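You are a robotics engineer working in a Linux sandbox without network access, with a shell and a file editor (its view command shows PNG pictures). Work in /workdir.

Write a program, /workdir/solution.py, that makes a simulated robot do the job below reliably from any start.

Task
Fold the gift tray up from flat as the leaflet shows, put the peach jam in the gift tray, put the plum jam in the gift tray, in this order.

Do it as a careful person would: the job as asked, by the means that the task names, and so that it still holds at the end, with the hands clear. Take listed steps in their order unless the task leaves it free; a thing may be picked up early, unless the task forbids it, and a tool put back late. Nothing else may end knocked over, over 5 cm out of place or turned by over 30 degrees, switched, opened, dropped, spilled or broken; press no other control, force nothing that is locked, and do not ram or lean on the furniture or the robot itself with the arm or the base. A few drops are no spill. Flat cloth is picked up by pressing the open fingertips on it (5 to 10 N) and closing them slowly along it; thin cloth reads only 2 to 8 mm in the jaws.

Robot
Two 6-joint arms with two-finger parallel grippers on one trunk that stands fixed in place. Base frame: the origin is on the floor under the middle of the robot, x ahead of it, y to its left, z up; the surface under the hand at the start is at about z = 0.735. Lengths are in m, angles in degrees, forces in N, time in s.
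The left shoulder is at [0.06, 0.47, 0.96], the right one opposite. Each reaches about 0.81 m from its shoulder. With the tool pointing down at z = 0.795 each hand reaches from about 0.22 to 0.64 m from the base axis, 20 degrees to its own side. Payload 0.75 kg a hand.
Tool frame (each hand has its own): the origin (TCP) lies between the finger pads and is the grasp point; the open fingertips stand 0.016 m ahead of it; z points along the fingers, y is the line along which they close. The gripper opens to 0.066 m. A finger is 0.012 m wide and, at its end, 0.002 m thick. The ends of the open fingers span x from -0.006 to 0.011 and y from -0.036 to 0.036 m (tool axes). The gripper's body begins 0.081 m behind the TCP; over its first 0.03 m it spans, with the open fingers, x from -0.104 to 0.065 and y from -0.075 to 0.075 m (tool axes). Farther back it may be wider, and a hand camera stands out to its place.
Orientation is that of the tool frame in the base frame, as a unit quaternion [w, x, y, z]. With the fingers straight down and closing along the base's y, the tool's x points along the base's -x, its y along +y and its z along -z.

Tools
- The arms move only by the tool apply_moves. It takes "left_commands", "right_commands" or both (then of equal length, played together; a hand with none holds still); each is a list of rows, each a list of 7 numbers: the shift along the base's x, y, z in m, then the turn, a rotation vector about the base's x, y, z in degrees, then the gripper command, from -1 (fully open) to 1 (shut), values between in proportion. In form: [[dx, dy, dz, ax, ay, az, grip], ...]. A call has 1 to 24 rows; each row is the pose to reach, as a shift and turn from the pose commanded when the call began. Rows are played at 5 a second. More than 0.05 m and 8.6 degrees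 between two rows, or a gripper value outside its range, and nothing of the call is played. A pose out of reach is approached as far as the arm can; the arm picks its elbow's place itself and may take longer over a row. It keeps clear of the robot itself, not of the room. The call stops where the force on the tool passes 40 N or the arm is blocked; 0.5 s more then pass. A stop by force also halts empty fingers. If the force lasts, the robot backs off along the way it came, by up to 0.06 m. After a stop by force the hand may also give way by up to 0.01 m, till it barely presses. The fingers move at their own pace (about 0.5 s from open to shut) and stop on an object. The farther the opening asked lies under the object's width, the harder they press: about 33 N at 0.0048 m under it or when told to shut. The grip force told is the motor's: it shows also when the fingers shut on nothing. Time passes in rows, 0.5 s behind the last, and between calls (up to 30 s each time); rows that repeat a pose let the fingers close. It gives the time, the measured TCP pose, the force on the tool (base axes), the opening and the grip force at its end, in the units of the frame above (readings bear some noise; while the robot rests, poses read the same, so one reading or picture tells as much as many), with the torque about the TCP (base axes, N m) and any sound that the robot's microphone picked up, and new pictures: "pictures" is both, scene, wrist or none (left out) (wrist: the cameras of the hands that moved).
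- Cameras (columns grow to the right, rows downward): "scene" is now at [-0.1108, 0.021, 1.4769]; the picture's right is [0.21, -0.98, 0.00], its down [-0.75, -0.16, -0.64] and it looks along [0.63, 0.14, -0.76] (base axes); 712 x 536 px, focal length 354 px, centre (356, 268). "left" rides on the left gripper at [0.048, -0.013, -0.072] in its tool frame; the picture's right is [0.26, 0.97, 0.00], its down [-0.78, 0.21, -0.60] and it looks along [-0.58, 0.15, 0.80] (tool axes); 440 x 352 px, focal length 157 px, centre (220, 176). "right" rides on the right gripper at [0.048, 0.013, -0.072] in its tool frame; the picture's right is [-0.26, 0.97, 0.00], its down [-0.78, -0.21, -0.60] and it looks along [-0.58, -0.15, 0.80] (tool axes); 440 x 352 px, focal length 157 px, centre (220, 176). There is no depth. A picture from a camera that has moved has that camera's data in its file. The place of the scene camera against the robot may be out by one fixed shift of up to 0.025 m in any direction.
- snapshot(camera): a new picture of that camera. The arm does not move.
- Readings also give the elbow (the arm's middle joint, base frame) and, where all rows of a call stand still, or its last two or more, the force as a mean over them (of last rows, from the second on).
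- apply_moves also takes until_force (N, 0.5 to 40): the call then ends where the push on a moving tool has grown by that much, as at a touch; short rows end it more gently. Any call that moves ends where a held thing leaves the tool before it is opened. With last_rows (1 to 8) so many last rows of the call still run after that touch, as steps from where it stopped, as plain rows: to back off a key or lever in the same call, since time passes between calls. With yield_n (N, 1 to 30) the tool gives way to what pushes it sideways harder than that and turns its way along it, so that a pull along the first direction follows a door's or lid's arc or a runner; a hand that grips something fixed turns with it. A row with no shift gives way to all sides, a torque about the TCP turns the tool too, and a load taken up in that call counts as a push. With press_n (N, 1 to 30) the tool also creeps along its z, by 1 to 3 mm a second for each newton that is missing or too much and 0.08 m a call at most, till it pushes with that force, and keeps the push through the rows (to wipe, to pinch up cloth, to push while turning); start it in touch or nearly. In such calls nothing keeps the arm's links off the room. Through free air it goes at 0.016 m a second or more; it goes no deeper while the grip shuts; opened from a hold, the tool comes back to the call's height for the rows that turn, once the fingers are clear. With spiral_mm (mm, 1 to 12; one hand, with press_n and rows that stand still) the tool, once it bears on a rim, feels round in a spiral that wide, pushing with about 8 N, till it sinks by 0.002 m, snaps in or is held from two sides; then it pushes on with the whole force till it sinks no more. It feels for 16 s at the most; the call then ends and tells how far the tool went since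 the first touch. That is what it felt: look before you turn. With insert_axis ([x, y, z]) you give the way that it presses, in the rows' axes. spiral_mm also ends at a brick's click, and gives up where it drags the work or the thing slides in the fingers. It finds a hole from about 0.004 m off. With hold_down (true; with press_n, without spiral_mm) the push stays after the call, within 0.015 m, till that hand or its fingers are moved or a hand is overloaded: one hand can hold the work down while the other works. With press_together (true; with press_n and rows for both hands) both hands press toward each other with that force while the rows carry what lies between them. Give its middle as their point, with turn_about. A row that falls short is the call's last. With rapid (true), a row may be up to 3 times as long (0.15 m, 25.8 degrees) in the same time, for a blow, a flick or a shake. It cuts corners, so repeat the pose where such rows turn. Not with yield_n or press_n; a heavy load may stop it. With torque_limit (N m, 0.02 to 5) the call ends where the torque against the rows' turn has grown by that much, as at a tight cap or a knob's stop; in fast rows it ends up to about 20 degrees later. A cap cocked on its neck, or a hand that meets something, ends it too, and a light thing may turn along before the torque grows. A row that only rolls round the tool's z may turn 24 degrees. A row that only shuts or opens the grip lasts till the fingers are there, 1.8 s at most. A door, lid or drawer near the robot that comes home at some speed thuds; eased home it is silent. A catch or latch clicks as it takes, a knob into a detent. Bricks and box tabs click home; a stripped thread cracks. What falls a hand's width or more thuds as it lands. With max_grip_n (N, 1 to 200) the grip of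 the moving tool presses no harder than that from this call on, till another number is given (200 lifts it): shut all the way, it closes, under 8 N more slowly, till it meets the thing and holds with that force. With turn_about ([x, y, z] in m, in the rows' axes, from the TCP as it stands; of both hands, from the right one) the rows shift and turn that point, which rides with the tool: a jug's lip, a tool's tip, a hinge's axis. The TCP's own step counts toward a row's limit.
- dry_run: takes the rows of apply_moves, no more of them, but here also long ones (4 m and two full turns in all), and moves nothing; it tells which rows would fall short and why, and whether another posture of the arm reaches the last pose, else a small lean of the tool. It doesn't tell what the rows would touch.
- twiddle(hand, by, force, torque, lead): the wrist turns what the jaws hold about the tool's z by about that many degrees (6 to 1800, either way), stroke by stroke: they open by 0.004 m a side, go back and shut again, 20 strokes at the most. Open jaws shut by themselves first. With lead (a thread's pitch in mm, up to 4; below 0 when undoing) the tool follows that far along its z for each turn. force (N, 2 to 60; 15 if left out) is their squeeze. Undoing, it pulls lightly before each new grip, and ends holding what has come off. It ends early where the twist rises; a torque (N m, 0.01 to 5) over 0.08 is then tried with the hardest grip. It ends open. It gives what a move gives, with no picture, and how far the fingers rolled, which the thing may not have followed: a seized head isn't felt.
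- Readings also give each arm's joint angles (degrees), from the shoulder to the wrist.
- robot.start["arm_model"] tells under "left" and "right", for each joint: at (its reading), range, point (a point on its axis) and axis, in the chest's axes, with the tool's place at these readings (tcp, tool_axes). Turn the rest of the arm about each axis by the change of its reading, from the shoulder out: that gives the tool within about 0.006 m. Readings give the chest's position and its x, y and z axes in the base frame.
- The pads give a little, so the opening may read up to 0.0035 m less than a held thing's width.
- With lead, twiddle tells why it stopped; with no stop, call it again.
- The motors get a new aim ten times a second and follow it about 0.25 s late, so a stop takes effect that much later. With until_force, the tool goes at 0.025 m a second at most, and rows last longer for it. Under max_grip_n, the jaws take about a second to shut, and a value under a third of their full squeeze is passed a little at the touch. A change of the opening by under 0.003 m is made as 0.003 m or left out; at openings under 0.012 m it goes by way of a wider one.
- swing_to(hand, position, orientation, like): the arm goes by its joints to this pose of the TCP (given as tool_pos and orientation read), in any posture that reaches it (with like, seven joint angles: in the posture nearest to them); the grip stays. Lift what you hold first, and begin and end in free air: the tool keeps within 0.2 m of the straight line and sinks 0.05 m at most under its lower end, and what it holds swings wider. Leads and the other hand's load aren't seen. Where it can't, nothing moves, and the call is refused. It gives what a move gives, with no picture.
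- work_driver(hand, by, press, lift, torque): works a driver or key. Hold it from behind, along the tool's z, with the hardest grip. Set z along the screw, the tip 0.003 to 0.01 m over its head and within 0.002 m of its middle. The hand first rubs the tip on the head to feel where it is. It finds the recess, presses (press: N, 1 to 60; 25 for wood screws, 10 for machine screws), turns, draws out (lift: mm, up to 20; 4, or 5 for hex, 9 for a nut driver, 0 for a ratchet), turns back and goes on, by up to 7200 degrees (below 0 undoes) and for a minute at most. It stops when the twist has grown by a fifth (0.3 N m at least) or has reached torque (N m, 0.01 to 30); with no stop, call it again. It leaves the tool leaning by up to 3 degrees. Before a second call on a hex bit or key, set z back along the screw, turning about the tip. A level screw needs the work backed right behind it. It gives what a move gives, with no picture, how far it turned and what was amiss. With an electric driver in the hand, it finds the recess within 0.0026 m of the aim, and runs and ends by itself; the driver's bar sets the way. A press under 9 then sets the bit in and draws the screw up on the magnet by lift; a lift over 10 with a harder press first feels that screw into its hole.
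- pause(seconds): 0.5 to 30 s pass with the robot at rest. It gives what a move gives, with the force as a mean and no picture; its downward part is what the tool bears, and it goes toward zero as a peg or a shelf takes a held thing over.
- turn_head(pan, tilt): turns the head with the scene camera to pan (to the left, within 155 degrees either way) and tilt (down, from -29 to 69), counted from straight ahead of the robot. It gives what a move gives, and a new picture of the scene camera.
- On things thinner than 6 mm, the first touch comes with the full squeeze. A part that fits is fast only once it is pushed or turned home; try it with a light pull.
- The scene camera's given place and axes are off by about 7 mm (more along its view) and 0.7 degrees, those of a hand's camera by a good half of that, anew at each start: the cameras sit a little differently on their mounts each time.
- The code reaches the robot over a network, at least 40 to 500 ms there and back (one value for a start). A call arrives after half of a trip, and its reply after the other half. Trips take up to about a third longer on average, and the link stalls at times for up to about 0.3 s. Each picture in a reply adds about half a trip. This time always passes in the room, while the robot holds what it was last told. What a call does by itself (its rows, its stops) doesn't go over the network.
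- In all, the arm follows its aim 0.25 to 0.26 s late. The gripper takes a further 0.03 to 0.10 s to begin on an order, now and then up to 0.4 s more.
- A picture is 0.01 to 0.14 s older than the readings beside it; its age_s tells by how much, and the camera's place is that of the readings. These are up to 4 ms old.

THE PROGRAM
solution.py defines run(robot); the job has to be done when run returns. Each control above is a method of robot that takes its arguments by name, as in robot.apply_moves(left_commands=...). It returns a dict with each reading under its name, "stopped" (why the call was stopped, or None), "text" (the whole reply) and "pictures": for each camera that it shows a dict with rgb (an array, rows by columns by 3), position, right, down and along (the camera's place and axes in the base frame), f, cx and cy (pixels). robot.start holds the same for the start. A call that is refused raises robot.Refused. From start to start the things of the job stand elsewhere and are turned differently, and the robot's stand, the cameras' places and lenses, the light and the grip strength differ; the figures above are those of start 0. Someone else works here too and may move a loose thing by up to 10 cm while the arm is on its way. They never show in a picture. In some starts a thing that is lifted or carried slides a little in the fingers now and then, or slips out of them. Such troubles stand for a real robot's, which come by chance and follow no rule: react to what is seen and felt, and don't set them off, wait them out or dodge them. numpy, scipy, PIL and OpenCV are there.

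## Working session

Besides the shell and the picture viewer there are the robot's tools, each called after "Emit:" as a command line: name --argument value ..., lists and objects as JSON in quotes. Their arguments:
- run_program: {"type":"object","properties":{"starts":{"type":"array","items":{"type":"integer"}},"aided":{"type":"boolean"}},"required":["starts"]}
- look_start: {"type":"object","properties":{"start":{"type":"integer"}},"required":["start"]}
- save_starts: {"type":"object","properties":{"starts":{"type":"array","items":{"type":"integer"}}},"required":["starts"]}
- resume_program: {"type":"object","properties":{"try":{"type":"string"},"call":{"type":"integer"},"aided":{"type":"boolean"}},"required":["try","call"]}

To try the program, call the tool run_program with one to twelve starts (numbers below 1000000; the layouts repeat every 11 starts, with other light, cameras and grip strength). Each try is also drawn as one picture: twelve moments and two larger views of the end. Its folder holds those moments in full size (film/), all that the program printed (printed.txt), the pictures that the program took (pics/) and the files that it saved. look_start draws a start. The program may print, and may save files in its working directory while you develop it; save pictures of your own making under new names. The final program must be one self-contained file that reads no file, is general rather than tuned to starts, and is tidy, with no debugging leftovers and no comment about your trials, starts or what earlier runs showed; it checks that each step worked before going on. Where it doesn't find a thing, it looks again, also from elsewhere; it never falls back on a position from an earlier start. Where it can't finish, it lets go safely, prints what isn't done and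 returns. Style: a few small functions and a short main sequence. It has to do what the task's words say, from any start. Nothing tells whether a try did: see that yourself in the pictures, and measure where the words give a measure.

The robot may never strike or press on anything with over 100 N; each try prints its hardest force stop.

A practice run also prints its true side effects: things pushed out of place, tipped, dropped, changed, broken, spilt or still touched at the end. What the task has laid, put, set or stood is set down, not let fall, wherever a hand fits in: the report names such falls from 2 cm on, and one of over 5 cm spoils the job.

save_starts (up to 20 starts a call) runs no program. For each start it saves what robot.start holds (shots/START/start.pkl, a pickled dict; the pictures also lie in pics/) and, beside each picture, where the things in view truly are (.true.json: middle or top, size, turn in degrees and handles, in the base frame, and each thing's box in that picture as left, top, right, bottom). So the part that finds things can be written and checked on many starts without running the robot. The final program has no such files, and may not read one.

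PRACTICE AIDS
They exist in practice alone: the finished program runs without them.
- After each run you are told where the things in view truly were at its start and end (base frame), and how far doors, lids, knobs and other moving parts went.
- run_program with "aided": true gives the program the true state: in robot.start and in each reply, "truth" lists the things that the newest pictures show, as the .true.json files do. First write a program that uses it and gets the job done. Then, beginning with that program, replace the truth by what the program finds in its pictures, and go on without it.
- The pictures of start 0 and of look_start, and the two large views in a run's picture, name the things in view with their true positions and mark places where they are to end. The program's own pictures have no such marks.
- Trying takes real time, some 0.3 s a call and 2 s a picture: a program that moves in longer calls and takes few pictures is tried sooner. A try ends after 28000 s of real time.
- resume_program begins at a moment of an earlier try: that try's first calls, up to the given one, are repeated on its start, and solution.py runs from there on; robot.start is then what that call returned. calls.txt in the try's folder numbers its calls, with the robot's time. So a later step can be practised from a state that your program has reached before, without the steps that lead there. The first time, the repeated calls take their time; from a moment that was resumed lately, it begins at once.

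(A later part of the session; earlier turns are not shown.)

```bash
cd /workdir; cat src/d_fold.py
```

```text
# ---------------------------------------------------------------- folding

# Where the tray is to lie for each long wall and for the ends, within the arms' reach and clear of the jars;
# then how far off that it may be.
WALL_POSES = {-1: ((0.42, -0.058, 0), (0.022, 0.032, 9)), 1: ((0.405, -0.093, 0), (0.02, 0.018, 9))}
ENDS_POSE, ENDS_RANGE = (0.345, -0.1, -90), ((0.345, -0.075, -90), (0.017, 0.045, 8))
RAISE_Y = -0.125    # where the left hand can get under an end flap, clear of the jars
ROLL_Y = -0.05      # where either hand can lean in over an end

# The inner fingertip's way (outward, up, lean, jaws, force) as it rolls a straight end flap in, or a curled one.
STRAIGHT_ROLL = ((112, 82, 35, 52, 0), (88, 82, 35, 60, 0), (68, 77, 35, 60, 0), (55, 66, 34, 58, 2),
                 (49, 53, 30, 56, 4), (50, 41, 24, 51, 5), (56, 30, 17, 43, 5), (60, 22, 6, 40, 4), (64, 13, -6, 37, 3))
CURLED_ROLL = ((112, 74, 35, 40, 0), (92, 72, 36, 60, 0), (64, 68, 38, 58, 0), (57, 61, 35, 48, 2),
               (57, 51, 28, 44, 4), (58, 36, 18, 40, 5), (60, 24, 6, 37, 4), (64, 13, -6, 37, 3))


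class Side:
    """The side of the tray that faces an arm. Places are (outward, ahead, up) in mm from the tray's middle."""

    def __init__(self, arm, shift=0):
        x, y, yaw = arm.cell.belief.mean[POSE]
        self.middle, self.yaw, self.sign = vec(x, y, TABLE) + shift, wrap(yaw, 90), arm.sign
        self.out = heading(self.yaw + 90 * self.sign)

    def place(self, out, ahead, up):
        return self.middle + (out * self.out + ahead * heading(self.yaw) + up * UP) / 1000

    def hand(self, out, ahead, up, jaws, look, tilt, toward=90):
        """The camera faces `look` and the fingers tilt `toward`, both in degrees from ahead round to this side."""
        axes = hand_axes(self.yaw + self.sign * look, self.yaw + self.sign * toward, tilt)
        return Aim(self.place(out, ahead, up), axes, jaws)

    def outer(self, out, ahead, up, lean, jaws):
        """The hand leans outward and closes across the side; its outer fingertip is at the place."""
        c, s = cos_sin(lean)
        return self.hand(out - c * jaws / 2, ahead, up + s * jaws / 2, jaws, 0, -lean)

    def inner(self, out, ahead, up, lean, jaws):
        """The same for the inner fingertip."""
        return self.outer(out, ahead, up, lean, -jaws).opened(jaws)

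    def over_wall(self, ahead, up, jaws):
        """The other hand, set to grip a long wall while this side's end is folded."""
        return self.hand(-30, ahead, up, jaws, -90, 20)


def approach(cell, *aims):
    """Bring the hands to where a step begins, and see from there that it is still the right step."""
    step, place = next_step(cell), cell.belief.mean[:2].copy()
    for arm, aim in aims:
        arm.travel(aim)
    cell.look(*(arm for arm, _ in aims))
    if next_step(cell) != step or norm(cell.belief.mean[:2] - place) > 0.03:
        raise Trouble("the tray has changed")


def reaching(arm, place, up, most_tilt):
    """The shut fingers `up` mm over a place on the table, tilted away from the shoulder to reach far."""
    tip = vec(*place[:2], TABLE + up / 1000)
    outward = bearing(tip - arm.shoulder)
    return Aim(tip, hand_axes(outward, outward, np.interp(arm.distance(tip), (0.47, 0.67), (0, most_tilt))), SHUT)


def drag_tray(cell, goal, along=0):
    """Draw the tray back within reach, by a fingertip that presses on its floor `along` mm from the middle."""
    arm = cell.left if cell.belief.mean[1] > 0 else cell.right

    def finger(pose, up):
        return reaching(arm, pose[:2] + along / 1000 * heading(cell.belief.mean[2])[:2], up, 30)

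    cell.park(cell.other(arm))
    approach(cell, (arm, finger(cell.belief.mean, 90).opened(OPEN)))
    start, end = finger(cell.belief.mean, 4), finger(goal, 4)
    cell.belief.expect(POSE, [*goal[:2], cell.belief.mean[2]], (0.015, 0.015, 10))
    arm.fly(*[start.raised(86)] * 3, start.raised(16))
    arm.move(start, start.leaning(0), start.leaning(8), end.leaning(8), end.leaning(0), step=0.008)
    arm.move(end.raised(86))
    cell.find_tray()


def shove_blank(cell, goal):
    """Turn and push the flat blank by two fingertips in opposite notches of its outline."""
    state, arms = cell.belief.mean, cell.arms
    state[2] = wrap(state[2], 180)
    sense = 1 if state[2] < 0 else -1

    def pin(arm, pose, gap, up):
        notch = (54 + gap) * heading(pose[2] + 90) - sense * (142 + gap) * heading(pose[2])
        return reaching(arm, pose[:2] + arm.sign * notch[:2] / 1000, up, 40)

    if norm(state[:2] - goal[:2]) > 0.12 or not all(arm.reaches(pin(arm, state, 16, 0).tip, 0.715) for arm in arms):
        return drag_tray(cell, goal)
    cell.park(*arms)
    approach(cell, *((arm, pin(arm, state, 16, 80).opened(OPEN)) for arm in arms))
    start = cell.belief.mean[POSE]
    end = goal + np.r_[np.clip(goal[:2] - start[:2], -0.007, 0.007), 5 * sense]
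    poses = np.linspace(start, end, int(max(abs(end - start) / (0.006, 0.006, 2))) + 2)[1:]
    cell.belief.expect(POSE, goal, (0.012, 0.012, 6))
    cell.play({arm: [pin(arm, start, 16, up) for up in (80, 80, 20, 5)] for arm in arms})
    cell.play({arm: [pin(arm, start, 16, 5)] * 4 + [pin(arm, pose, 9, 5) for pose in poses] for arm in arms}, press_n=2)
    cell.play({arm: [pin(arm, end, 14, 25), pin(arm, end, 16, 85)] for arm in arms})
    cell.look(*arms)
    if abs(start[2]) > 30 and cell.left.distance(cell.belief.mean[POSE]) > cell.left.distance(goal) + 0.012:
        shove_blank(cell, goal)    # a long turn can leave the blank too far out for the left hand to hold it down


def carry_tray(cell, goal):
    """Lift the tray a little by a standing wall, and set it down in another pose."""
    state = cell.belief.mean
    side = -1 if state[WALL[-1]] > STANDING else 1
    arm, flip = cell.right if side < 0 else cell.left, 180 * (state[2] < -105)

    def grip(pose, up):
        tip = vec(*pose[:2], TABLE) + (57 * side * heading(pose[2] + 90) + up * UP) / 1000
        return Aim(tip, hand_axes(pose[2] + flip), SHUT)

    if not arm.reaches(grip(state, 0).tip, 0.58) and norm(state[:2] - goal[:2]) > 0.025:
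        return drag_tray(cell, goal)
    cell.park(cell.other(arm))
    approach(cell, (arm, grip(state, 90).opened(40)))
    start = cell.belief.mean[POSE]
    way = goal - start
    poses = [start + way * (t ** 3, t ** 3, t) + vec(0.02 * np.sin(np.pi * t), 0, 0)
             for t in np.linspace(0, 1, int(max(abs(way) / (0.02, 0.02, 5))) + 2)]
    grip_wall(arm, grip(start, 25), side * heading(start[2] + 90))
    cell.belief.expect([*POSE, WALL[side]], [*goal, 89], (0.01, 0.01, 4, 4))
    arm.move(*(grip(pose, 40) for pose in poses), grip(goal, 25), carrying=True)
    release_wall(arm)
    cell.look(arm)


def pry_wall(cell, arm):
    """Press a fingertip against a lying wall's edge and draw it up by friction, as far as it will follow."""
    holder, side, crease = cell.other(arm), Side(arm), WALL[arm.sign]
    lean, grip = (12, 10) if cell.belief.mean[crease] < 3 else (20, 8)
    inward, down = -1.5 * grip * side.out, -6 * UP
    cell.belief.expect(crease, 15, 8, WALL_GUESSES)
    arm.fly(*(side.outer(116, -15, up, lean, 60) for up in (50, 25)), max_grip_n=200)
    arm.fly(side.outer(116, -15, 10, lean, 60))
    touch = side.outer(116, -15, 2, lean, 60)
    arm.move(touch, touch.leaning(6), step=0.008)
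    holder.brace(9 * side.out - 22 * UP)
    arm.move(arm.aim.opened(SHUT), max_grip_n=4)
    jaws = arm.width()

    def edge(angle):
        c, s = cos_sin(angle)
        return side.outer(56.5 + 53.5 * c, -15, 2 + 53.5 * s, lean, jaws).opened(SHUT).pushing(inward)

    arm.move(*[edge(0).leaning(0).pushing(inward + down)] * 2, max_grip_n=grip)
    for first, last in (3, 22), (22, 26), (26, 32), (32, 55), (55, 55):
        arm.move(*map(edge, np.linspace(first, last, 10)))
        if arm.width() < 2:
            break
    free = arm.aim.opened(OPEN)
    arm.move(free.by(0.004 * side.out), free.by(0.02 * side.out), free.by(0.04 * side.out).raised(10), max_grip_n=200)
    arm.fly(side.outer(135, -15, 65, 20, 60))
    holder.move(holder.aim.leaning(12))


def overfold_wall(cell, arm, last):
    """Fold a wall far past upright and press it down there, so that it springs back to stand."""
    side, crease = Side(arm), WALL[arm.sign]
    first = cell.belief.mean[crease]
    c, s = cos_sin(first)

    def finger(out, up):
        return side.outer(56.5 + out, 25, up, 38, SHUT)

    def behind(angle):
        c, s = cos_sin(angle)
        return finger(44.5 * c + 4 * s, 1.5 + 44.5 * s - 4 * c)

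    cell.belief.expect(crease, 88, 6, WALL_GUESSES)
    cell.belief.expect([EAR[end, arm.sign] for end in END], -22, 12)
    arm.fly(finger(53.5 * c + 22, 53.5 * s + 32), finger(53.5 * c + 22, 53.5 * s + 12),
            finger(53.5 * c + 14, max(4, min(53.5 * s - 16, 42 * s))))
    arm.move(*map(behind, np.linspace(first + 15, 140, int((140 - first) / 6))),
             *(behind(angle).pushing(-15 * UP) for angle in (144, last)), step=0.012)
    cell.wait(6)
    arm.move(*map(behind, np.linspace(last, 70, 9)), finger(45, 50), finger(60, 80), step=0.012)
    arm.fly(side.outer(135, -15, 85, 20, 60))


def grip_wall(arm, grip, outward):
    """Take a long wall, which may lean outward, between the jaws; that sets it upright."""
    around = grip.by(0.005 * outward).opened(40)
    arm.fly(around.raised(65), around)
    arm.move(grip.opened(40), grip, max_grip_n=25)
    if arm.width() < 0.8:
        raise Trouble("a long wall was missed")


def release_wall(arm):
    free = arm.aim._replace(push=0 * UP)
    arm.move(free, free.opened(34), free.opened(34), max_grip_n=200)
    arm.move(arm.aim.raised(65))


def floor_pin(side):
    return side.hand(-8, -15, 4.5, SHUT, -70, 24, 68)


def pin_floor(holder, side):
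    press = floor_pin(side)
    holder.fly(press.raised(85), press.raised(22))
    holder.move(press, press.leaning(0), press.leaning(12), press.leaning(12))


def scoop_wall(cell, arm):
    """Lift the blank by its standing wall, lay the other wall's edge on a slanted finger, and sweep that wall up."""
    holder, side = cell.other(arm), Side(arm)
    grip_wall(holder, side.hand(-57, 0, 25, SHUT, 0, 0), -side.out)
    cell.belief.loosen(POSE, (0.004, 0.004, 2))
    cell.belief.expect([WALL[arm.sign], WALL[-arm.sign]], (30, 77), 6)
    cell.belief.expect(WALL[arm.sign], 30, 6, WALL_GUESSES)
    holder.move(holder.aim.raised(12), side.hand(-62, 0, 65, SHUT, 0, 16), carrying=True)
    arm.fly(*(side.outer(122, 25, up, 40, 60) for up in (70, 30, 5)))
    arm.move(side.outer(92, 25, 5, 40, 60), step=0.01)
    holder.move(side.hand(-59, 0, 26, SHUT, 0, 8), step=0.008, carrying=True)
    release_wall(holder)
    pin_floor(holder, side)
    sweep = (88, 18, 35), (80, 30, 30), (66, 40, 25)
    arm.move(*(side.outer(out, 25, up, lean, 60) for out, up, lean in sweep), step=0.005)
    cell.wait(1)
    arm.move(side.outer(86, 25, 31, 30, 60), side.outer(120, 25, 35, 30, 60), side.outer(135, 25, 65, 20, 60))
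    cell.look(arm)


def fold_wall(cell, arm):
    holder, crease, side = cell.other(arm), WALL[arm.sign], Side(arm)
    scoop = cell.belief.mean[crease] < PRIED and cell.belief.mean[WALL[-arm.sign]] > STANDING
    approach(cell, (arm, side.outer(125, -15, 75, 12, 60)),
             (holder, side.hand(-62, 0, 90, 40, 0, 0) if scoop else floor_pin(side).raised(85)))
    if scoop:
        scoop_wall(cell, arm)
    else:
        pin_floor(holder, Side(arm))
        for _ in range(5):
            if cell.belief.mean[crease] < PRIED:
                pry_wall(cell, arm)
                cell.look(arm)
    if cell.belief.mean[crease] < PRIED:
        raise Trouble("a long wall stays down")
    for last in 155, 156, 158:
        overfold_wall(cell, arm, last)
        cell.look(arm)
        if cell.belief.mean[crease] > UPRIGHT:
            break
    cell.creased.add(arm.sign)
    holder.move(holder.aim.leaning(0), holder.aim.raised(85))


def fold_ear(cell, arm, side, wall):
    """Swing an ear far in with the shut fingers and hold it there, so that it springs back to lie across the end."""

    def behind(angle, gap=7, up=25):
        c, s = cos_sin(angle)
        return side.outer(90 + 40 * c + gap * s, wall * (56.5 - 40 * s + gap * c), up, 20, SHUT)

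    last = 140 if wall > 0 else 149    # the ear on the robot's side follows the fingers less far
    cell.belief.doubt(EAR[-arm.sign, wall], EAR_GUESSES)
    cell.belief.loosen(WALL[wall], 5)
    arm.fly(behind(-40, 26, 75), behind(-40, 26, 30))
    arm.move(*map(behind, np.linspace(-35, last, 20)))
    cell.belief.expect(EAR[-arm.sign, wall], 83, 4, EAR_GUESSES)
    cell.wait(4)
    arm.move(*map(behind, np.linspace(last, 75, 5)), behind(65), behind(65, up=75))


def fold_ears(cell, arm):
    """Fold in the ears of one end, while the other hand's open fingers hold the floor down and the walls apart."""
    holder = cell.other(arm)

    def prop(up, jaws):
        return Side(arm).hand(-12, 0, up, jaws, -90, 22)

    approach(cell, (arm, Side(arm).outer(150, -98, 85, 20, SHUT)), (holder, prop(90, 40)))
    side, press = Side(arm), prop(4.5, OPEN)
    holder.fly(prop(90, 40), prop(20, 40))
    holder.move(*[press.raised(8)] * 3, press, press.leaning(0), press.leaning(10), press.leaning(10))
    for wall in -1, 1:
        if cell.belief.mean[EAR[-arm.sign, wall]] < STANDING:
            fold_ear(cell, arm, side, wall)
    free = press.raised(6)
    holder.move(press.leaning(0), free, free, *[free.opened(30)] * 3, free.raised(79).opened(30))
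    cell.belief.loosen(POSE, (0.005, 0.005, 2))
    cell.look(*cell.arms)


def slide_tray(cell, holder, y):
    """Slide the held tray sideways, and hold it down there."""
    shift, held = vec(0, y - cell.belief.mean[1], 0), holder.aim
    if norm(shift) > 0.012:
        cell.belief.expect(1, y, 0.003)
        holder.move(held.leaning(0), held.raised(3), held.raised(3).by(shift), held.by(shift), carrying=True)
    holder.move(holder.aim.leaning(0), holder.aim.leaning(14))


def raise_flap(cell, arm):
    """Lift the tray, slip a finger under the flat end flap, and sweep it up over the ears."""
    holder, side = cell.other(arm), Side(arm)
    held = holder.aim.raised(0)

    def finger(out, up, lean=32, jaws=OPEN):
        return side.outer(out, -12, up, lean, jaws)

    def under(angle):
        (c, s), radius = cos_sin(angle), np.interp(angle, (0, 30, 90), (102, 94, 86))
        return finger(94 + radius * c, radius * s, np.interp(angle, (30, 90), (32, 24)))

    cell.belief.expect(END[-arm.sign], FLAP_RAISED, 6, FLAP_GUESSES)
    holder.move(held.raised(30 if closed(cell, arm.sign) else 40), carrying=True)
    arm.fly(finger(222, 70), finger(222, 30), finger(220, 11))
    arm.move(finger(195, 11))
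    holder.move(held, held.leaning(14), carrying=True)
    arm.move(*map(under, np.arange(8, 93, 7)), step=0.014)
    cell.wait(2)
    arm.move(finger(80, 85, 26, 58), finger(66, 79, 28, 52), step=0.005)
    cell.wait(2)
    arm.move(finger(100, 85, 24, 60), finger(145, 90, 20), finger(165, 128, 20))


def roll_flap(cell, arm):
    """Push the raised flap up, over and down into the tray, then pinch it against the outer wall."""
    side, creases = Side(arm), END[-arm.sign]
    slopes = np.cumsum(cell.belief.mean[creases])
    reach, height = np.array(cos_sin(slopes)) @ (53.2, 6.7, 51) + (93.2, 1.5)
    way, level = CURLED_ROLL if slopes[2] > 115 else STRAIGHT_ROLL, np.clip(height - 10, 74, 82)
    cell.belief.expect(creases, FLAP_LOCKED, 4, FLAP_GUESSES)
    above = side.inner(max(reach, 135) + 14, 0, 120, 35, 14)
    arm.fly(above, above, above.raised(level - 120))
    arm.move(*(side.inner(out, 0, min(up, level), lean, jaws).pushing(-force * UP)
               for out, up, lean, jaws, force in way), step=0.012)
    arm.move(*(side.outer(103.5, 0, 17, -12, jaws).pushing(-3 * UP) for jaws in (36, 36, 32, 28, 24, 21, 18, 17)))


def seat_tabs(arm, pinch):
    """Squeeze the doubled end wall to bring the tabs over their slots, then stroke it downward in a lighter pinch."""
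    side = Side(arm)
    arm.move(side.hand(90, 0, max(20, 1000 * (arm.aim.tip[2] - TABLE)), 18, 0, 3), side.hand(90, 0, 26, 18, 0, 0))
    arm.move(*[arm.aim.opened(SHUT)] * 3, max_grip_n=18)
    arm.move(*[arm.aim.opened(13)] * 2, *[arm.aim] * 4, max_grip_n=pinch)
    arm.move(*(side.hand(90, 0, up, SHUT, 0, 0).leaning(1.3 * pinch) for up in (24, 20, 20, 16, 16, 12, 12)))
    arm.move(*[arm.aim.raised(0).opened(24)] * 2, max_grip_n=200)


def press_ridge(arm):
    top = Side(arm).hand(88, 0, 56, SHUT, 90, 0)
    arm.fly(arm.aim.raised(65), top.raised(23), top.raised(8))
    arm.move(top, top.leaning(0), *[top.leaning(19)] * 3, top.leaning(0), top.raised(25))


def lock_end(cell, arm):
    """Seat the tabs till they click, then press the end wall down till its ridge is level."""
    cell.tries[cell.end] -= 1
    for pinch in 6, 8, 5:
        seat_tabs(arm, pinch)
        if cell.end in cell.clicked:
            break
    press_ridge(arm)
    if cell.end in cell.clicked:
        cell.tries[cell.end] = 0


def fold_end(cell, arm):
    holder, end = cell.other(arm), -arm.sign
    cell.end = end
    if not raised(cell, end):
        for wall in WALL:
            cell.belief.doubt(EAR[end, wall], EAR_GUESSES)
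    approach(cell, (arm, Side(arm).outer(222, -12, 75, 32, OPEN)), (holder, Side(arm).over_wall(-62, 90, 40)))
    side = Side(arm)
    for wall in (-1,) if closed(cell, end) or closed(cell, -end) else (1, -1):
        grip_wall(holder, side.over_wall(56.5 * wall, 25, SHUT), wall * heading(side.yaw))
        cell.belief.expect(WALL[wall], 89, 3)
        if wall > 0:
            release_wall(holder)
    if not raised(cell, end):
        if arm is cell.left:
            slide_tray(cell, holder, RAISE_Y)
        raise_flap(cell, arm)
    arm.fly(Side(arm, vec(0, ROLL_Y - cell.belief.mean[1], 0)).inner(165, 0, 122, 35, 60))
    slide_tray(cell, holder, ROLL_Y)
    cell.look(arm)
    if not raised(cell, end):
        raise Trouble("an end flap stays down")
    if closed(cell, end):
        arm.fly(Side(arm).hand(90, 0, 85, 30, 0, 0), Side(arm).hand(90, 0, 26, 30, 0, 0))
    else:
        cell.clicked.discard(end)
        roll_flap(cell, arm)
    lock_end(cell, arm)
    arm.fly(Side(arm).outer(170, -12, 90, 25, 40))
    release_wall(holder)
    cell.look(*cell.arms)


def raised(cell, end):
    outer, top, _ = cell.belief.mean[END[end]]
    return outer + top > 48


def closed(cell, end):
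    outer, top, inner = cell.belief.mean[END[end]]
    return outer > 78 and top + inner > 150


def next_step(cell):
    """What the leaflet asks for next, and with which arm or to which pose; None once the tray is folded."""
    state = cell.belief.mean

    def near(pose, tolerance):
        return cell.setbacks < 3 and (abs(state[POSE] - pose) < tolerance).all()

    for arm in cell.right, cell.left:
        if state[WALL[arm.sign]] < STANDING or arm.sign not in cell.creased:
            pose, tolerance = WALL_POSES[arm.sign]
            if near(pose, tolerance):
                return fold_wall, arm
            return carry_tray if max(state[WALL[1]], state[WALL[-1]]) > STANDING else shove_blank, pose
    steps = [(fold_ears, arm) for arm in (cell.right, cell.left)
             if not closed(cell, -arm.sign) and min(state[EAR[-arm.sign, wall]] for wall in WALL) < STANDING]
    steps += [(fold_end, arm) for arm in (cell.left, cell.right)
              if not closed(cell, -arm.sign) or cell.tries[-arm.sign] > 0]
    if not steps:
        return None
    return steps[0] if near(*ENDS_RANGE) else (carry_tray, ENDS_POSE)


def fold_tray(cell):
    cell.find_tray()
    for _ in range(20):
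        if not (step := next_step(cell)):
            return
        cell.setbacks += 1
        step[0](cell, *step[1:])
        cell.setbacks = 0
    raise Trouble("the tray does not come together")
```

```bash
cd /workdir; cat src/a_arm.py src/c_cell.py src/f_main.py src/z_dev.py; cat x.sh s.sh v.sh sum.sh tr.sh
```

```text
"""Fold the gift tray up from flat, then put the peach jam and the plum jam in it.

Lengths in the base frame are in m, those on the tray and between the jaws in mm; angles are in degrees.
"""
import re
from contextlib import suppress
from typing import NamedTuple

import cv2
import numpy as np
from numpy.linalg import norm
from scipy import ndimage
from scipy.optimize import least_squares
from scipy.spatial.transform import Rotation

TABLE = 0.735
UP = np.array([0.0, 0.0, 1.0])
DOWN = np.diag([-1.0, 1.0, -1.0])


class Trouble(Exception):
    """A step cannot go on as planned."""


# ---------------------------------------------------------------- geometry

def vec(*numbers):
    return np.array(numbers, float)


def wrap(angle, period=360):
    return (angle + period / 2) % period - period / 2


def cos_sin(angle):
    return np.cos(np.radians(angle)), np.sin(np.radians(angle))


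def heading(angle):
    return vec(*cos_sin(angle), 0)


def bearing(direction):
    return np.degrees(np.arctan2(direction[1], direction[0]))


def turned(rotation_vector):
    return Rotation.from_rotvec(rotation_vector, degrees=True).as_matrix()


def turn_between(old, new):
    return Rotation.from_matrix(new @ old.T).as_rotvec(degrees=True)


def hand_axes(look, toward=0.0, tilt=0.0):
    """A hand that points down, its camera facing heading `look`, its fingers tilted toward heading `toward`."""
    return turned(heading(toward - 90) * tilt) @ turned(UP * look) @ DOWN


# ---------------------------------------------------------------- arms

TIP = vec(0.003, 0, 0.016)                     # between the fingertips, in the tool frame
JOINTS = [0, 1, 3, 4, 5, 6]                    # the entries of a joint reading that move
SOFTNESS = vec(0.12, 0.17, 0.17, 1, 0.5, 1)    # degrees that each joint gives per N m
TRUNK_CLEARANCE = 0.25                         # from the base's axis to the fingertips
OPEN, SHUT = 66, 0


class Aim(NamedTuple):
    """Where the fingertips are to be, and with what force they are to push there."""
    tip: np.ndarray
    axes: np.ndarray
    jaws: float
    push: np.ndarray = vec(0, 0, 0)
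    resting: bool = False

    def by(self, shift):
        return self._replace(tip=self.tip + shift, push=vec(0, 0, 0), resting=False)

    def raised(self, mm):
        return self.by(UP * mm / 1000)

    def opened(self, jaws):
        return self._replace(jaws=jaws)

    def pushing(self, force):
        return self._replace(push=force)

    def leaning(self, newtons):
        return self._replace(push=-UP * newtons, resting=True)


class Row(NamedTuple):
    """An aim, the joints' angles and last directions there, and the pose that the motors are told for it."""
    aim: Aim
    joints: np.ndarray
    drift: np.ndarray
    position: np.ndarray
    axes: np.ndarray


class Chain:
    """The kinematics of one arm."""

    def __init__(self, model, chest):
        self.zero, self.limits, self.axes = (np.array(model[key])[JOINTS] for key in ("at", "range", "axis"))
        self.points, self.tcp = np.add(model["point"], chest)[JOINTS], np.add(model["tcp"], chest)
        self.tool = Rotation.from_matrix(np.transpose(model["tool_axes"])).as_matrix()

    def forward(self, joints):
        """The tool's place, its axes and the Jacobian."""
        axes, shift, lines = np.eye(3), np.zeros(3), []
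        for axis, point, step in zip(self.axes, self.points, turned(self.axes * (joints - self.zero)[:, None])):
            lines.append((axes @ axis, axes @ point + shift))
            axes, shift = axes @ step, shift + axes @ (point - step @ point)
        place, (spin, pivot) = axes @ self.tcp + shift, np.swapaxes(lines, 0, 1)
        return place, axes @ self.tool, np.c_[np.cross(spin, place - pivot), spin].T

    def inverse(self, place, axes, joints):
        for _ in range(100):
            at, at_axes, jacobian = self.forward(joints)
            miss = np.r_[place - at, np.radians(turn_between(at_axes, axes))]
            if abs(miss).max() < 1e-5:
                break
            step = np.degrees(np.linalg.solve(jacobian.T @ jacobian + 1e-5 * np.eye(6), jacobian.T @ miss))
            joints = np.clip(joints + step * min(1, 15 / abs(step).max()), *self.limits.T)
        if norm(miss) > 0.002:
            raise Trouble("a pose is out of reach")
        return joints


class Arm:
    """One arm, steered by its fingertips, with allowance for the joints' offsets, friction and softness."""

    def __init__(self, cell, name):
        self.cell, self.name, self.sign = cell, name, 1 if name == "left" else -1
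        self.chain = Chain(cell.now["arm_model"][name], cell.now["chest position"])
        self.shoulder = self.chain.points[1]
        self.learnt = np.zeros((2, 6))
        self.row, self.in_step = self.row_here(OPEN), False

    @property
    def aim(self):
        return self.row.aim

    @property
    def offsets(self):
        return self.cell.belief.mean[CAMERA[self.name]]

    def read(self, what):
        return self.cell.now[f"{self.name}_{what}"]

    def width(self):
        return 1000 * self.read("gripper_width")

    def read_pose(self):
        return np.array(self.read("tool_pos")), Rotation.from_quat(np.roll(self.read("orientation"), -1)).as_matrix()

    def read_joints(self):
        return self.chain.inverse(*self.read_pose(), np.array(self.read("joint angles"))[JOINTS])

    def aim_of(self, joints, jaws):
        place, axes, _ = self.chain.forward(joints)
        return Aim(place + axes @ TIP, axes, jaws)

    def row_here(self, jaws):
        joints = self.read_joints() + self.offsets
        return Row(self.aim_of(joints, jaws), joints, np.zeros(6), *self.read_pose())

    def correct(self, change):
        """Take up a change in the estimate of the joints' offsets."""
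        joints = self.row.joints + change
        tip, axes = self.aim_of(joints, SHUT)[:2]
        self.row = self.row._replace(joints=joints, aim=self.aim._replace(tip=tip, axes=axes))

    def distance(self, point):
        return norm((point - self.shoulder)[:2])

    def reaches(self, point, limit):
        return self.distance(point) < limit and norm(point[:2]) > TRUNK_CLEARANCE

    def posture(self, aim):
        """The joint angles for an aim, elbow up."""
        outward = bearing(aim.tip - 0.2 * aim.axes[:, 2] - self.shoulder)
        guess = vec(-self.sign * outward, 40, 80, 0, 60, wrap(self.sign * (bearing(-aim.axes[:, 0]) - outward)))
        return self.chain.inverse(aim.tip - aim.axes @ TIP, aim.axes, guess)

    def row_for(self, aim, last):
        joints = self.chain.inverse(aim.tip - aim.axes @ TIP, aim.axes, last.joints)
        drift = vec(0, 1, 0, 0, 0, 0) if aim.resting else np.clip(last.drift + 10 * (joints - last.joints), -1, 1)
        jacobian = self.chain.forward(joints)[2]
        rising = vec(-0.16, 0.25, 0.05, -0.2, -0.3, -0.2) + self.learnt[0]
        falling = vec(0.16, -0.5 - 6 * jacobian[2, 1], 0.95, 0.18, 0.22, 0.2) + self.learnt[1]
        lag = (rising * (1 + drift) + falling * (1 - drift)) / 2
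        give = SOFTNESS * (jacobian.T @ np.r_[aim.push, np.cross(aim.axes @ TIP, aim.push)])
        return Row(aim, joints, drift, *self.chain.forward(joints - self.offsets - lag + give)[:2])

    def plan(self, aims, step):
        """For each aim, the rows that lead to it in a straight line."""
        row, legs = self.row, []
        for aim in aims:
            start, rows = row.aim, []
            shift, turn, push = aim.tip - start.tip, turn_between(start.axes, aim.axes), aim.push - start.push
            count = int(max(norm(shift) / step, norm(turn) / max(5, 250 * step), norm(push) / 6) + 0.999) or 1
            for t in np.arange(1, count + 1) / count:
                last, row = row, self.row_for(aim._replace(
                    tip=start.tip + t * shift, axes=turned(t * turn) @ start.axes, push=start.push + t * push), row)
                jump, twist = row.position - last.position, turn_between(last.axes, row.axes)
                if norm(jump) > 0.048 or norm(twist) > 8.4:
                    rows.append(row._replace(position=last.position + jump / 2, axes=turned(twist / 2) @ last.axes))
                rows.append(row)
            legs.append(rows)
        return legs

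    def commands(self, rows):
        return [np.r_[row.position - self.row.position, turn_between(self.row.axes, row.axes),
                      1 - row.aim.jaws / 33].tolist() for row in rows]

    def swing(self, row):
        """Tell the motors a row's pose outright; later rows count from it."""
        orientation = np.roll(Rotation.from_matrix(row.axes).as_quat(), 1)
        self.cell.call("swing_to", hand=self.name, position=row.position.tolist(), orientation=orientation.tolist(),
                       like=np.insert(row.joints, 2, 0).tolist())
        self.row, self.in_step = row, True

    def start_over(self):
        """The robot has changed the pose that the motors are told; count from the measured one for now."""
        self.row, self.in_step = self.row_here(self.aim.jaws), False

    def astray(self):
        return norm(self.row_here(SHUT).aim.tip - self.aim.tip) > 0.02

    def move(self, *aims, step=0.02, **options):
        self.cell.play({self: aims}, step, **options)

    def fly(self, *aims, step=0.02, **options):
        """Move through free air, and learn from the miss how far the joints lag."""
        self.move(*aims, step=step, **options)
        miss = self.read_joints() + self.offsets - self.row.joints
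        if self.in_step and abs(miss).max() < 2:
            gain = vec(0.2, 0.4, 0.4, 0.15, 0.15, 0.15) * [self.row.drift > 0.99, self.row.drift < -0.99]
            self.learnt += gain * miss.clip(-0.6, 0.6)

    def brace(self, force):
        """Push on what the fingertips rest on, and make up for what the force reading falls short."""
        self.move(*[self.aim.pushing(force)] * 2)
        self.move(*[self.aim.pushing(force + np.clip(force + self.read("wrist_force"), -7, 7))] * 2)

    def travel(self, aim, height=0.125, **options):
        """Go to an aim over everything on the table."""
        start, end = (a.by(UP * max(0, TABLE + height - a.tip[2])) for a in (self.aim, aim))
        first, last = self.row.joints, self.posture(end)
        count = int(abs(last - first).max() / 30) + 1
        between = [aim._replace(tip=start.tip + t * (end.tip - start.tip),
                                axes=self.chain.forward(first + t * (last - first))[1])
                   for t in np.arange(1, count) / count]
        if not self.in_step:
            self.move(start, **options)
            self.swing(self.row)
        self.fly(start, *between, end, aim, step=0.03, **options)

    def parked(self):
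        return Aim(self.shoulder + vec(0.3, -0.05 * self.sign, 0.02), hand_axes(0), OPEN)

    def swing_home(self):
        self.swing(self.row_for(self.parked(), self.row._replace(joints=self.posture(self.parked()))))


# ---------------------------------------------------------------- the robot

HEAD_POSES = (8, 52), (-18, 52), (32, 48), (8, 64)


class Cell:
    """The robot's latest readings, its arms, and what it believes about the tray."""

    def __init__(self, robot):
        self.robot, self.now, self.belief = robot, robot.start, Belief()
        self.left, self.right = self.arms = Arm(self, "left"), Arm(self, "right")
        self.mounts = {arm.name: [find_mount(self.now["pictures"][arm.name], arm)] for arm in self.arms}
        self.jars, self.head = {}, None
        self.creased = set()                   # the long walls that have been folded far enough to stay up
        self.end, self.clicked = None, set()   # the end that is being folded; the ends whose tabs have clicked
        self.tries = dict.fromkeys(END, 5)     # how often each end may still be pressed till it is home
        self.setbacks = 0                      # how often in a row a folding step has broken off

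    def other(self, arm):
        return self.right if arm is self.left else self.left

    def call(self, name, **arguments):
        try:
            reply = getattr(self.robot, name)(**arguments)
        except self.robot.Refused as refusal:
            raise Trouble(str(refusal)) from None
        if "left_tool_pos" in reply:
            self.now = reply
        if "click" in reply["text"]:
            self.clicked.add(self.end)
        return reply

    def play(self, aims, step=0.02, carrying=False, **options):
        """Lead one arm, or both in step, through their aims."""
        rows = {arm: [] for arm in aims}
        for legs in zip(*(arm.plan(way, step) for arm, way in aims.items())):
            for arm, leg in zip(aims, legs):
                rows[arm] += leg + leg[-1:] * (max(map(len, legs)) - len(leg))
        while any(rows.values()):
            commands = {f"{arm.name}_commands": arm.commands(rows[arm][:24]) for arm in rows}
            reply = self.call("apply_moves", **commands, **options)
            stop = reply["stopped"] or ("out of reach" in reply["text"] and "a pose is out of reach")
            where = re.search(r"stopped in row (\d+)", reply["text"])
            played = int(where[1]) if where else 24
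            for arm in rows:
                arm.row, arm.in_step = rows[arm][:played][-1], arm.in_step and "press_n" not in options
                del rows[arm][:played - bool(stop)]
            if any(arm.aim.resting and arm.astray() for arm in self.arms if arm not in rows):
                stop = "the hand that held the tray down has backed off"
            if stop:
                self.take_stop(stop, harmless="left the tool" in stop and not carrying)

    def take_stop(self, stop, harmless):
        planned = [arm.row for arm in self.arms]
        for arm in self.arms:
            arm.start_over()
        if not harmless:
            raise Trouble(stop)
        for arm, row in zip(self.arms, planned):
            arm.swing(row)

    def wait(self, seconds):
        self.call("pause", seconds=seconds)

    def let_go(self):
        """Free both hands and draw them back along their fingers, the one that holds the work down last."""
        for arm in sorted(self.arms, key=lambda arm: arm.aim.resting):
            if arm.aim.tip[2] < TABLE + 0.12:
                free = arm.aim.raised(0).opened(max(arm.aim.jaws, min(OPEN, arm.width() + 20) * (arm.width() > 1)))
                back = free.by(-0.04 * free.axes[:, 2])
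                arm.move(free, free, back, back.raised(40), max_grip_n=200)

    def park(self, *arms):
        for arm in arms:
            if norm(arm.aim.tip - arm.parked().tip) > 0.03:
                arm.travel(arm.parked())

    def turn_head(self, pose):
        if pose != self.head:
            self.call("turn_head", pan=pose[0], tilt=pose[1])
            self.belief.loosen(CAMERA["scene"], [0.002] * 3 + [0.3] * 3)
            self.head = pose

    def view(self, arm=None):
        """A new picture from an arm's camera, or from the scene camera."""
        name = arm.name if arm else "scene"
        view = self.call("snapshot", camera=name)["pictures"][name]
        if arm:
            if arm.width() > OPEN - 1 and len(self.mounts[name]) < 2:
                self.mounts[name].append(find_mount(view, arm))
            (place, axes), mount = arm.read_pose(), min(self.mounts[name], key=lambda mount: norm(mount[:3]))
            view = displaced(view, np.r_[axes @ mount[:3], axes @ mount[3:]])
            view.update(tcp=place, jacobian=arm.chain.forward(arm.read_joints())[2],
                        rgb=view["rgb"] * ~finger_mask(view, arm)[..., None])
        distance = norm(view["position"] - vec(*self.belief.mean[:2], TABLE)) if arm else 0.9
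        return dict(view, name=name, pixel_area=(100 * distance / view["f"]) ** 2, **colour_maps(view["rgb"]))

    def learn(self, method, *views):
        """Run one of the belief's methods, and pass on to the arms what it tells of their offsets."""
        before = [arm.offsets.copy() for arm in self.arms]
        worked = method(*views)
        for arm, offsets in zip(self.arms, before):
            arm.correct(arm.offsets - offsets)
        return worked

    def without_jars(self, view):
        camera, rgb = corrected(view, self.belief.mean), view["rgb"].copy()
        for top in self.jars.values():
            rgb[jar_mask(camera, top, -0.006, JAR_HEIGHT + 0.006, JAR_RADIUS + 0.008)] = 0
        return dict(view, rgb=rgb, **colour_maps(rgb))

    def look(self, *arms):
        """Look at the tray with the scene camera and these arms' cameras."""
        self.belief.loosen(POSE, (0.004, 0.004, 1.6))
        for arm in arms:
            self.belief.loosen(CAMERA[arm.name], [0.1] * 3 + [0.4] * 3)
        if not self.learn(self.belief.update, [self.without_jars(self.view(arm)) for arm in (None, *arms)]):
            raise Trouble("the tray is not as expected")

    def find_tray(self):
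        self.park(*self.arms)
        for pose in HEAD_POSES:
            self.turn_head(pose)
            if self.learn(self.belief.search, self.without_jars(self.view())):
                return
            self.belief.doubt_creases()
        raise Trouble("the tray is not to be seen")

# ---------------------------------------------------------------- the job

def attempt(cell, task, *arguments):
    """Do a task, beginning anew with the hands clear after any trouble."""
    for _ in range(15):
        try:
            task(cell, *arguments)
            return True
        except Trouble as trouble:
            print("Beginning anew:", trouble)
            with suppress(Trouble):
                cell.let_go()
    return False


def report(cell, folded):
    """Tell what the last pictures show to be left of the job."""
    undone = [] if folded and all(closed(cell, end) for end in END) else ["fold the gift tray"]
    undone += [f"put the {kind} jam in the tray" for kind in JAMS if not packed(cell, kind)]
    print("Not done: " + "; ".join(undone) if undone else "All done.")


def run(robot):
    cell = Cell(robot)
    with suppress(Trouble):
        for arm in cell.arms:
            arm.swing_home()
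    folded = attempt(cell, fold_tray)
    if folded and attempt(cell, pack_jar, "peach"):
        attempt(cell, pack_jar, "plum")
    with suppress(Trouble):
        cell.park(*cell.arms)
    report(cell, folded)


# ======================= DEV ONLY =======================
import pickle as _pk, time as _time, sys as _sys
from PIL import Image as _Im
np.set_printoptions(precision=3, suppress=True, linewidth=200)
_N = [0]; _T = {}; _OFF = [np.zeros(3)]
_NAMES = ['back wall','front wall','right back ear','right front ear','left back ear','left front ear','right outer wall','right wall top','right inner wall','left outer wall','left wall top','left inner wall']
_SHORT = 'w+ w- e++ e+- e-+ e-- o+ t+ i+ o- t- i-'.split()
def _log(*a):
    with open('dbg.txt', 'a') as f: print(*a, file=f)
def _truth(cell):
    g = _T.get('gift tray')
    if not g: return None
    yaw = g['yaw']; a = np.array([_T.get('gift tray ' + n, {}).get('now', 0) for n in _NAMES], float)
    if abs(wrap(yaw - cell.belief.mean[2])) > 90: a = a[[1,0,5,4,3,2,9,10,11,6,7,8]]; yaw += 180
    return np.r_[g['centre'][:2], cell.belief.mean[2] + wrap(yaw - cell.belief.mean[2]), a]
def _fmt(s):
    if s is None: return ''
    return '(%.0f %.0f %.0f) ' % (s[0]*1000, s[1]*1000, s[2]) + ' '.join('%s%.0f' % (n + ':', a) for n, a in zip(_SHORT, s[3:15]) if abs(a) > 1.5)
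def _dump(cell):
    d = {k: v for k, v in cell.__dict__.items() if k not in ('robot', 'now', 'left', 'right', 'arms', 'belief')}
    arms = [dict({k: v for k, v in a.__dict__.items() if k not in ('cell', 'chain', 'row')}, row=(tuple(a.row.aim),) + tuple(a.row[1:]), chain=a.chain.__dict__) for a in cell.arms]
    _pk.dump((d, cell.belief.__dict__, arms, _T), open('state%03d.pkl' % _N[0], 'wb'))
def _load(robot, path):
    d, b, arms, T = _pk.load(open(path, 'rb')); _N[0] = int(path[-7:-4]); _T.update(T)
    cell = Cell.__new__(Cell); cell.__dict__.update(d); cell.robot, cell.now = robot, robot.start
    cell.belief = Belief(); cell.belief.__dict__.update(b); out = []
    for a in arms:
        arm = Arm.__new__(Arm); arm.__dict__.update(a); arm.cell = cell; arm.chain = Chain.__new__(Chain); arm.chain.__dict__.update(a['chain'])
        arm.row = Row(Aim(*a['row'][0]), *a['row'][1:]); out.append(arm)
    cell.left, cell.right = cell.arms = tuple(out)
    return cell
_call0 = Cell.call; _HEARD = []
def _call(cell, name, **k):
    _dump(cell)
    try: r = _call0(cell, name, **k)
    except Trouble as t: _log('REFUSED', name, t); raise
    _N[0] += 1
    if _N[0] > 750: raise RuntimeError('call cap')
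    for t in r.get('truth') or []: _T[t['name']] = t
    extra = [l[:160] for l in r['text'].split('\n') if name in ('apply_moves', 'swing_to', 'pause') and not l.startswith(('left_', 'right_', 'clock', 'chest', 'head pan', 'left joints', 'right joints', 'stops so far'))]
    if extra: _log('  #%d !!' % _N[0], *extra)
    return r
Cell.call = _call
_play0 = Cell.play
def _play(cell, aims, *a, **k):
    try: _play0(cell, aims, *a, **k)
    finally:
        f = _sys._getframe(1)
        while f.f_code.co_name in ('move', 'fly', 'travel', 'wrapped'): f = f.f_back
        m = cell.belief.mean; Y = turned(UP * m[2]).T
        for arm in aims:
            tip = arm.aim_of(arm.read_joints() + arm.offsets, 0).tip
            _log('  #%d %s %s' % (_N[0], arm.name[0], f.f_code.co_name), np.round(1000 * Y @ (arm.aim.tip - vec(m[0], m[1], TABLE))).astype(int), 'd', np.round(1000 * Y @ (tip - arm.aim.tip)).astype(int),
                 'F%.0f' % norm(arm.read('wrist_force')), 'w%.1f' % arm.width(), ('hold %s' % np.round(Y @ cell.other(arm).read('wrist_force')).astype(int)) if len(aims) == 1 and cell.other(arm).aim.resting else '', '|', _fmt(_truth(cell)))
Cell.play = _play
def _overlay(view, est, name):
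    cam = corrected(view, est); im = cv2.resize(view['rgb'], None, fx=2, fy=2, interpolation=cv2.INTER_CUBIC)
    for o, a, b, n, shape in panels(est):
        P = o + (shape[:, :1] * a + shape[:, 1:] * b) / 1000
        if ((P - cam['position']) @ cam['along']).min() > 0.012: cv2.polylines(im, [np.round(((project(cam, P) + .5) * 2 - .5) * 16).astype('i4')], True, (0, 255, 255), 1, cv2.LINE_AA, 4)
    _Im.fromarray(im).save(name, quality=85)
_fine0 = Belief.fine_fit; _CELL = []
def _fine(b, views, prior, est):
    t0 = _time.time(); mean, cov = _fine0(b, views, prior, est); cell = _CELL[0]
    _pk.dump((dict(b.__dict__), [{k: v for k, v in w.items() if k not in ('redness', 'ratio', 'lit', 'vote')} for w in views], _truth(cell)), open('look%03d.pkl' % _N[0], 'wb'))
    _log(' LOOK #%d %s agr %.2f %.2f' % (_N[0], ''.join(v['name'][0] for v in views), *agreement(views, mean)), _fmt(mean), np.round(mean[18:21], 1), np.round(mean[24:27], 1))
    _log(' TRUE', _fmt(_truth(cell)))
    for v in views: _overlay(v, mean, 'o%03d_%s.jpg' % (_N[0], v['name']))
    return mean, cov
Belief.fine_fit = _fine
_init0 = Cell.__init__
def _init(cell, robot):
    _init0(cell, robot); _CELL[:] = [cell]
    for t in robot.start.get('truth') or []: _T[t['name']] = t
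Cell.__init__ = _init
def _trace(name):
    f = globals()[name]
    def wrapped(*a, **k):
        _log('STEP #%d' % _N[0], name, *[x.name if isinstance(x, Arm) else x for x in a[1:] if isinstance(x, (Arm, str, int))])
        try: return f(*a, **k)
        except Trouble as t: _log('TROUBLE #%d' % _N[0], name, t); raise
    globals()[name] = wrapped
for _n in 'drag_tray shove_blank carry_tray fold_wall fold_ears fold_end fold_tray pack_jar'.split():
    if _n in globals(): _trace(_n)
def _resume(robot, path):
    cell = _load(robot, path); _CELL[:] = [cell]; return cell
_spot0 = spot_jar
def spot_jar(view, kind, *rise):
    t = _spot0(view, kind, *rise); g = _T.get(kind + ' jam', {})
    _Im.fromarray(view['rgb']).save('j%03d_%s.png' % (_N[0], view['name']))
    _pk.dump(({k: v for k, v in view.items() if k not in ('redness', 'ratio', 'lit', 'vote')}, kind, rise, dict(_T)), open('jar%03d_%s.pkl' % (_N[0], kind), 'wb'))
    _log(' JAR #%d' % _N[0], kind, view['name'], None if t is None else np.round(t * 1000).astype(int), 'true', g.get('centre'), 'tilt', g.get('tilt'))
    return t
#!/bin/bash
echo "RUN='/workdir/runs/$1'; N0=$2; ARM='$3'" > /tmp/cfg.py; /workdir/b.sh /tmp/pp.py /tmp/cfg.py ${4:-/tmp/x.py}
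#!/bin/bash
# s.sh: the short log of the last experiment
cat $(ls -d /workdir/runs/* | sort -V | tail -1)/short.txt | sed -E "s/ ${1:-o-}:[-0-9]+ t[-+]:[-0-9]+ i[-+]:[-0-9]+//; s/ \(the readings.*//; s/ \[[-0-9. ]+\] \[[-0-9. ]+\]$//" | cut -c1-110
#!/bin/bash
# v.sh [run prefix or ""] [grep]: the log of a run; without a pattern only steps, looks and events
d=$(ls -d /workdir/runs/${1}* | tail -1); echo $d; cd $d
sed -E 's/ +/ /g; s/\[ /[/g; s/ \]/]/g' dbg.txt | grep -E "${2:-STEP|LOOK|TRUE|TROUBLE|!!|REFUSED|JAR}" | cut -c1-${W:-170}; tail -1 calls.txt; tail -4 printed.txt | cut -c1-200
#!/bin/bash
# sum.sh prefix: one line of key numbers per run
python3 - "$@" <<'PY'
import sys,glob,re
for p in sys.argv[1:]:
  for d in sorted(glob.glob('/workdir/runs/%s*'%p)):
    L=open(d+'/dbg.txt').read().split('\n'); out=[]
    def g(l,*k): return ' '.join((re.search(re.escape(x)+r':-?\d+',l) or [x+':0'])[0] for x in k)
    for i,l in enumerate(L):
        if re.search(r'overfold_wall \[ *25 +-?1[01]\d +80',l): out.append(g(l,'w-','e--') if ' r ' in l else g(l,'w+','e++'))
        if re.search(r'roll_flap \[ *-?82',l): out.append('roll '+g(l,'w+',*(('t-','i-') if ' l ' in l else ('t+','i+'))))
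        if 'click' in l: out.append('CLICK@'+L[i+1].split()[2])
        if l.startswith('STEP') and re.search('shove|carry|ears',l): out.append(l.split()[2][:5].replace('fold_','ears'))
        if l.startswith('TROUBLE') and 'fold_tray' not in l: out.append('!!'+l.split()[1]+':'+next(x for x in L[i-1::-1] if re.match(r'  #\d+ [lr] ',x)).split()[2]+':'+' '.join(l.split()[3:10]))
    print(d.split('/')[-1],'|'.join(out))
PY
#!/bin/bash
# tr.sh run [lines before] [max]: what led up to each trouble
W=400 /workdir/v.sh $1 "." | sed -E 's/ \[[-0-9. ]+\] \[[-0-9. ]+\]$//; s/ \(the readings.*//; s/: the force on the tool passed its limit at//; s/ e\+\+:.*e--:[-0-9]+//' | grep -v -E "^ TRUE|TROUBLE #[0-9]+ fold_tray" | grep -B${2:-4} -m${3:-4} TROUBLE | cut -c1-140
```

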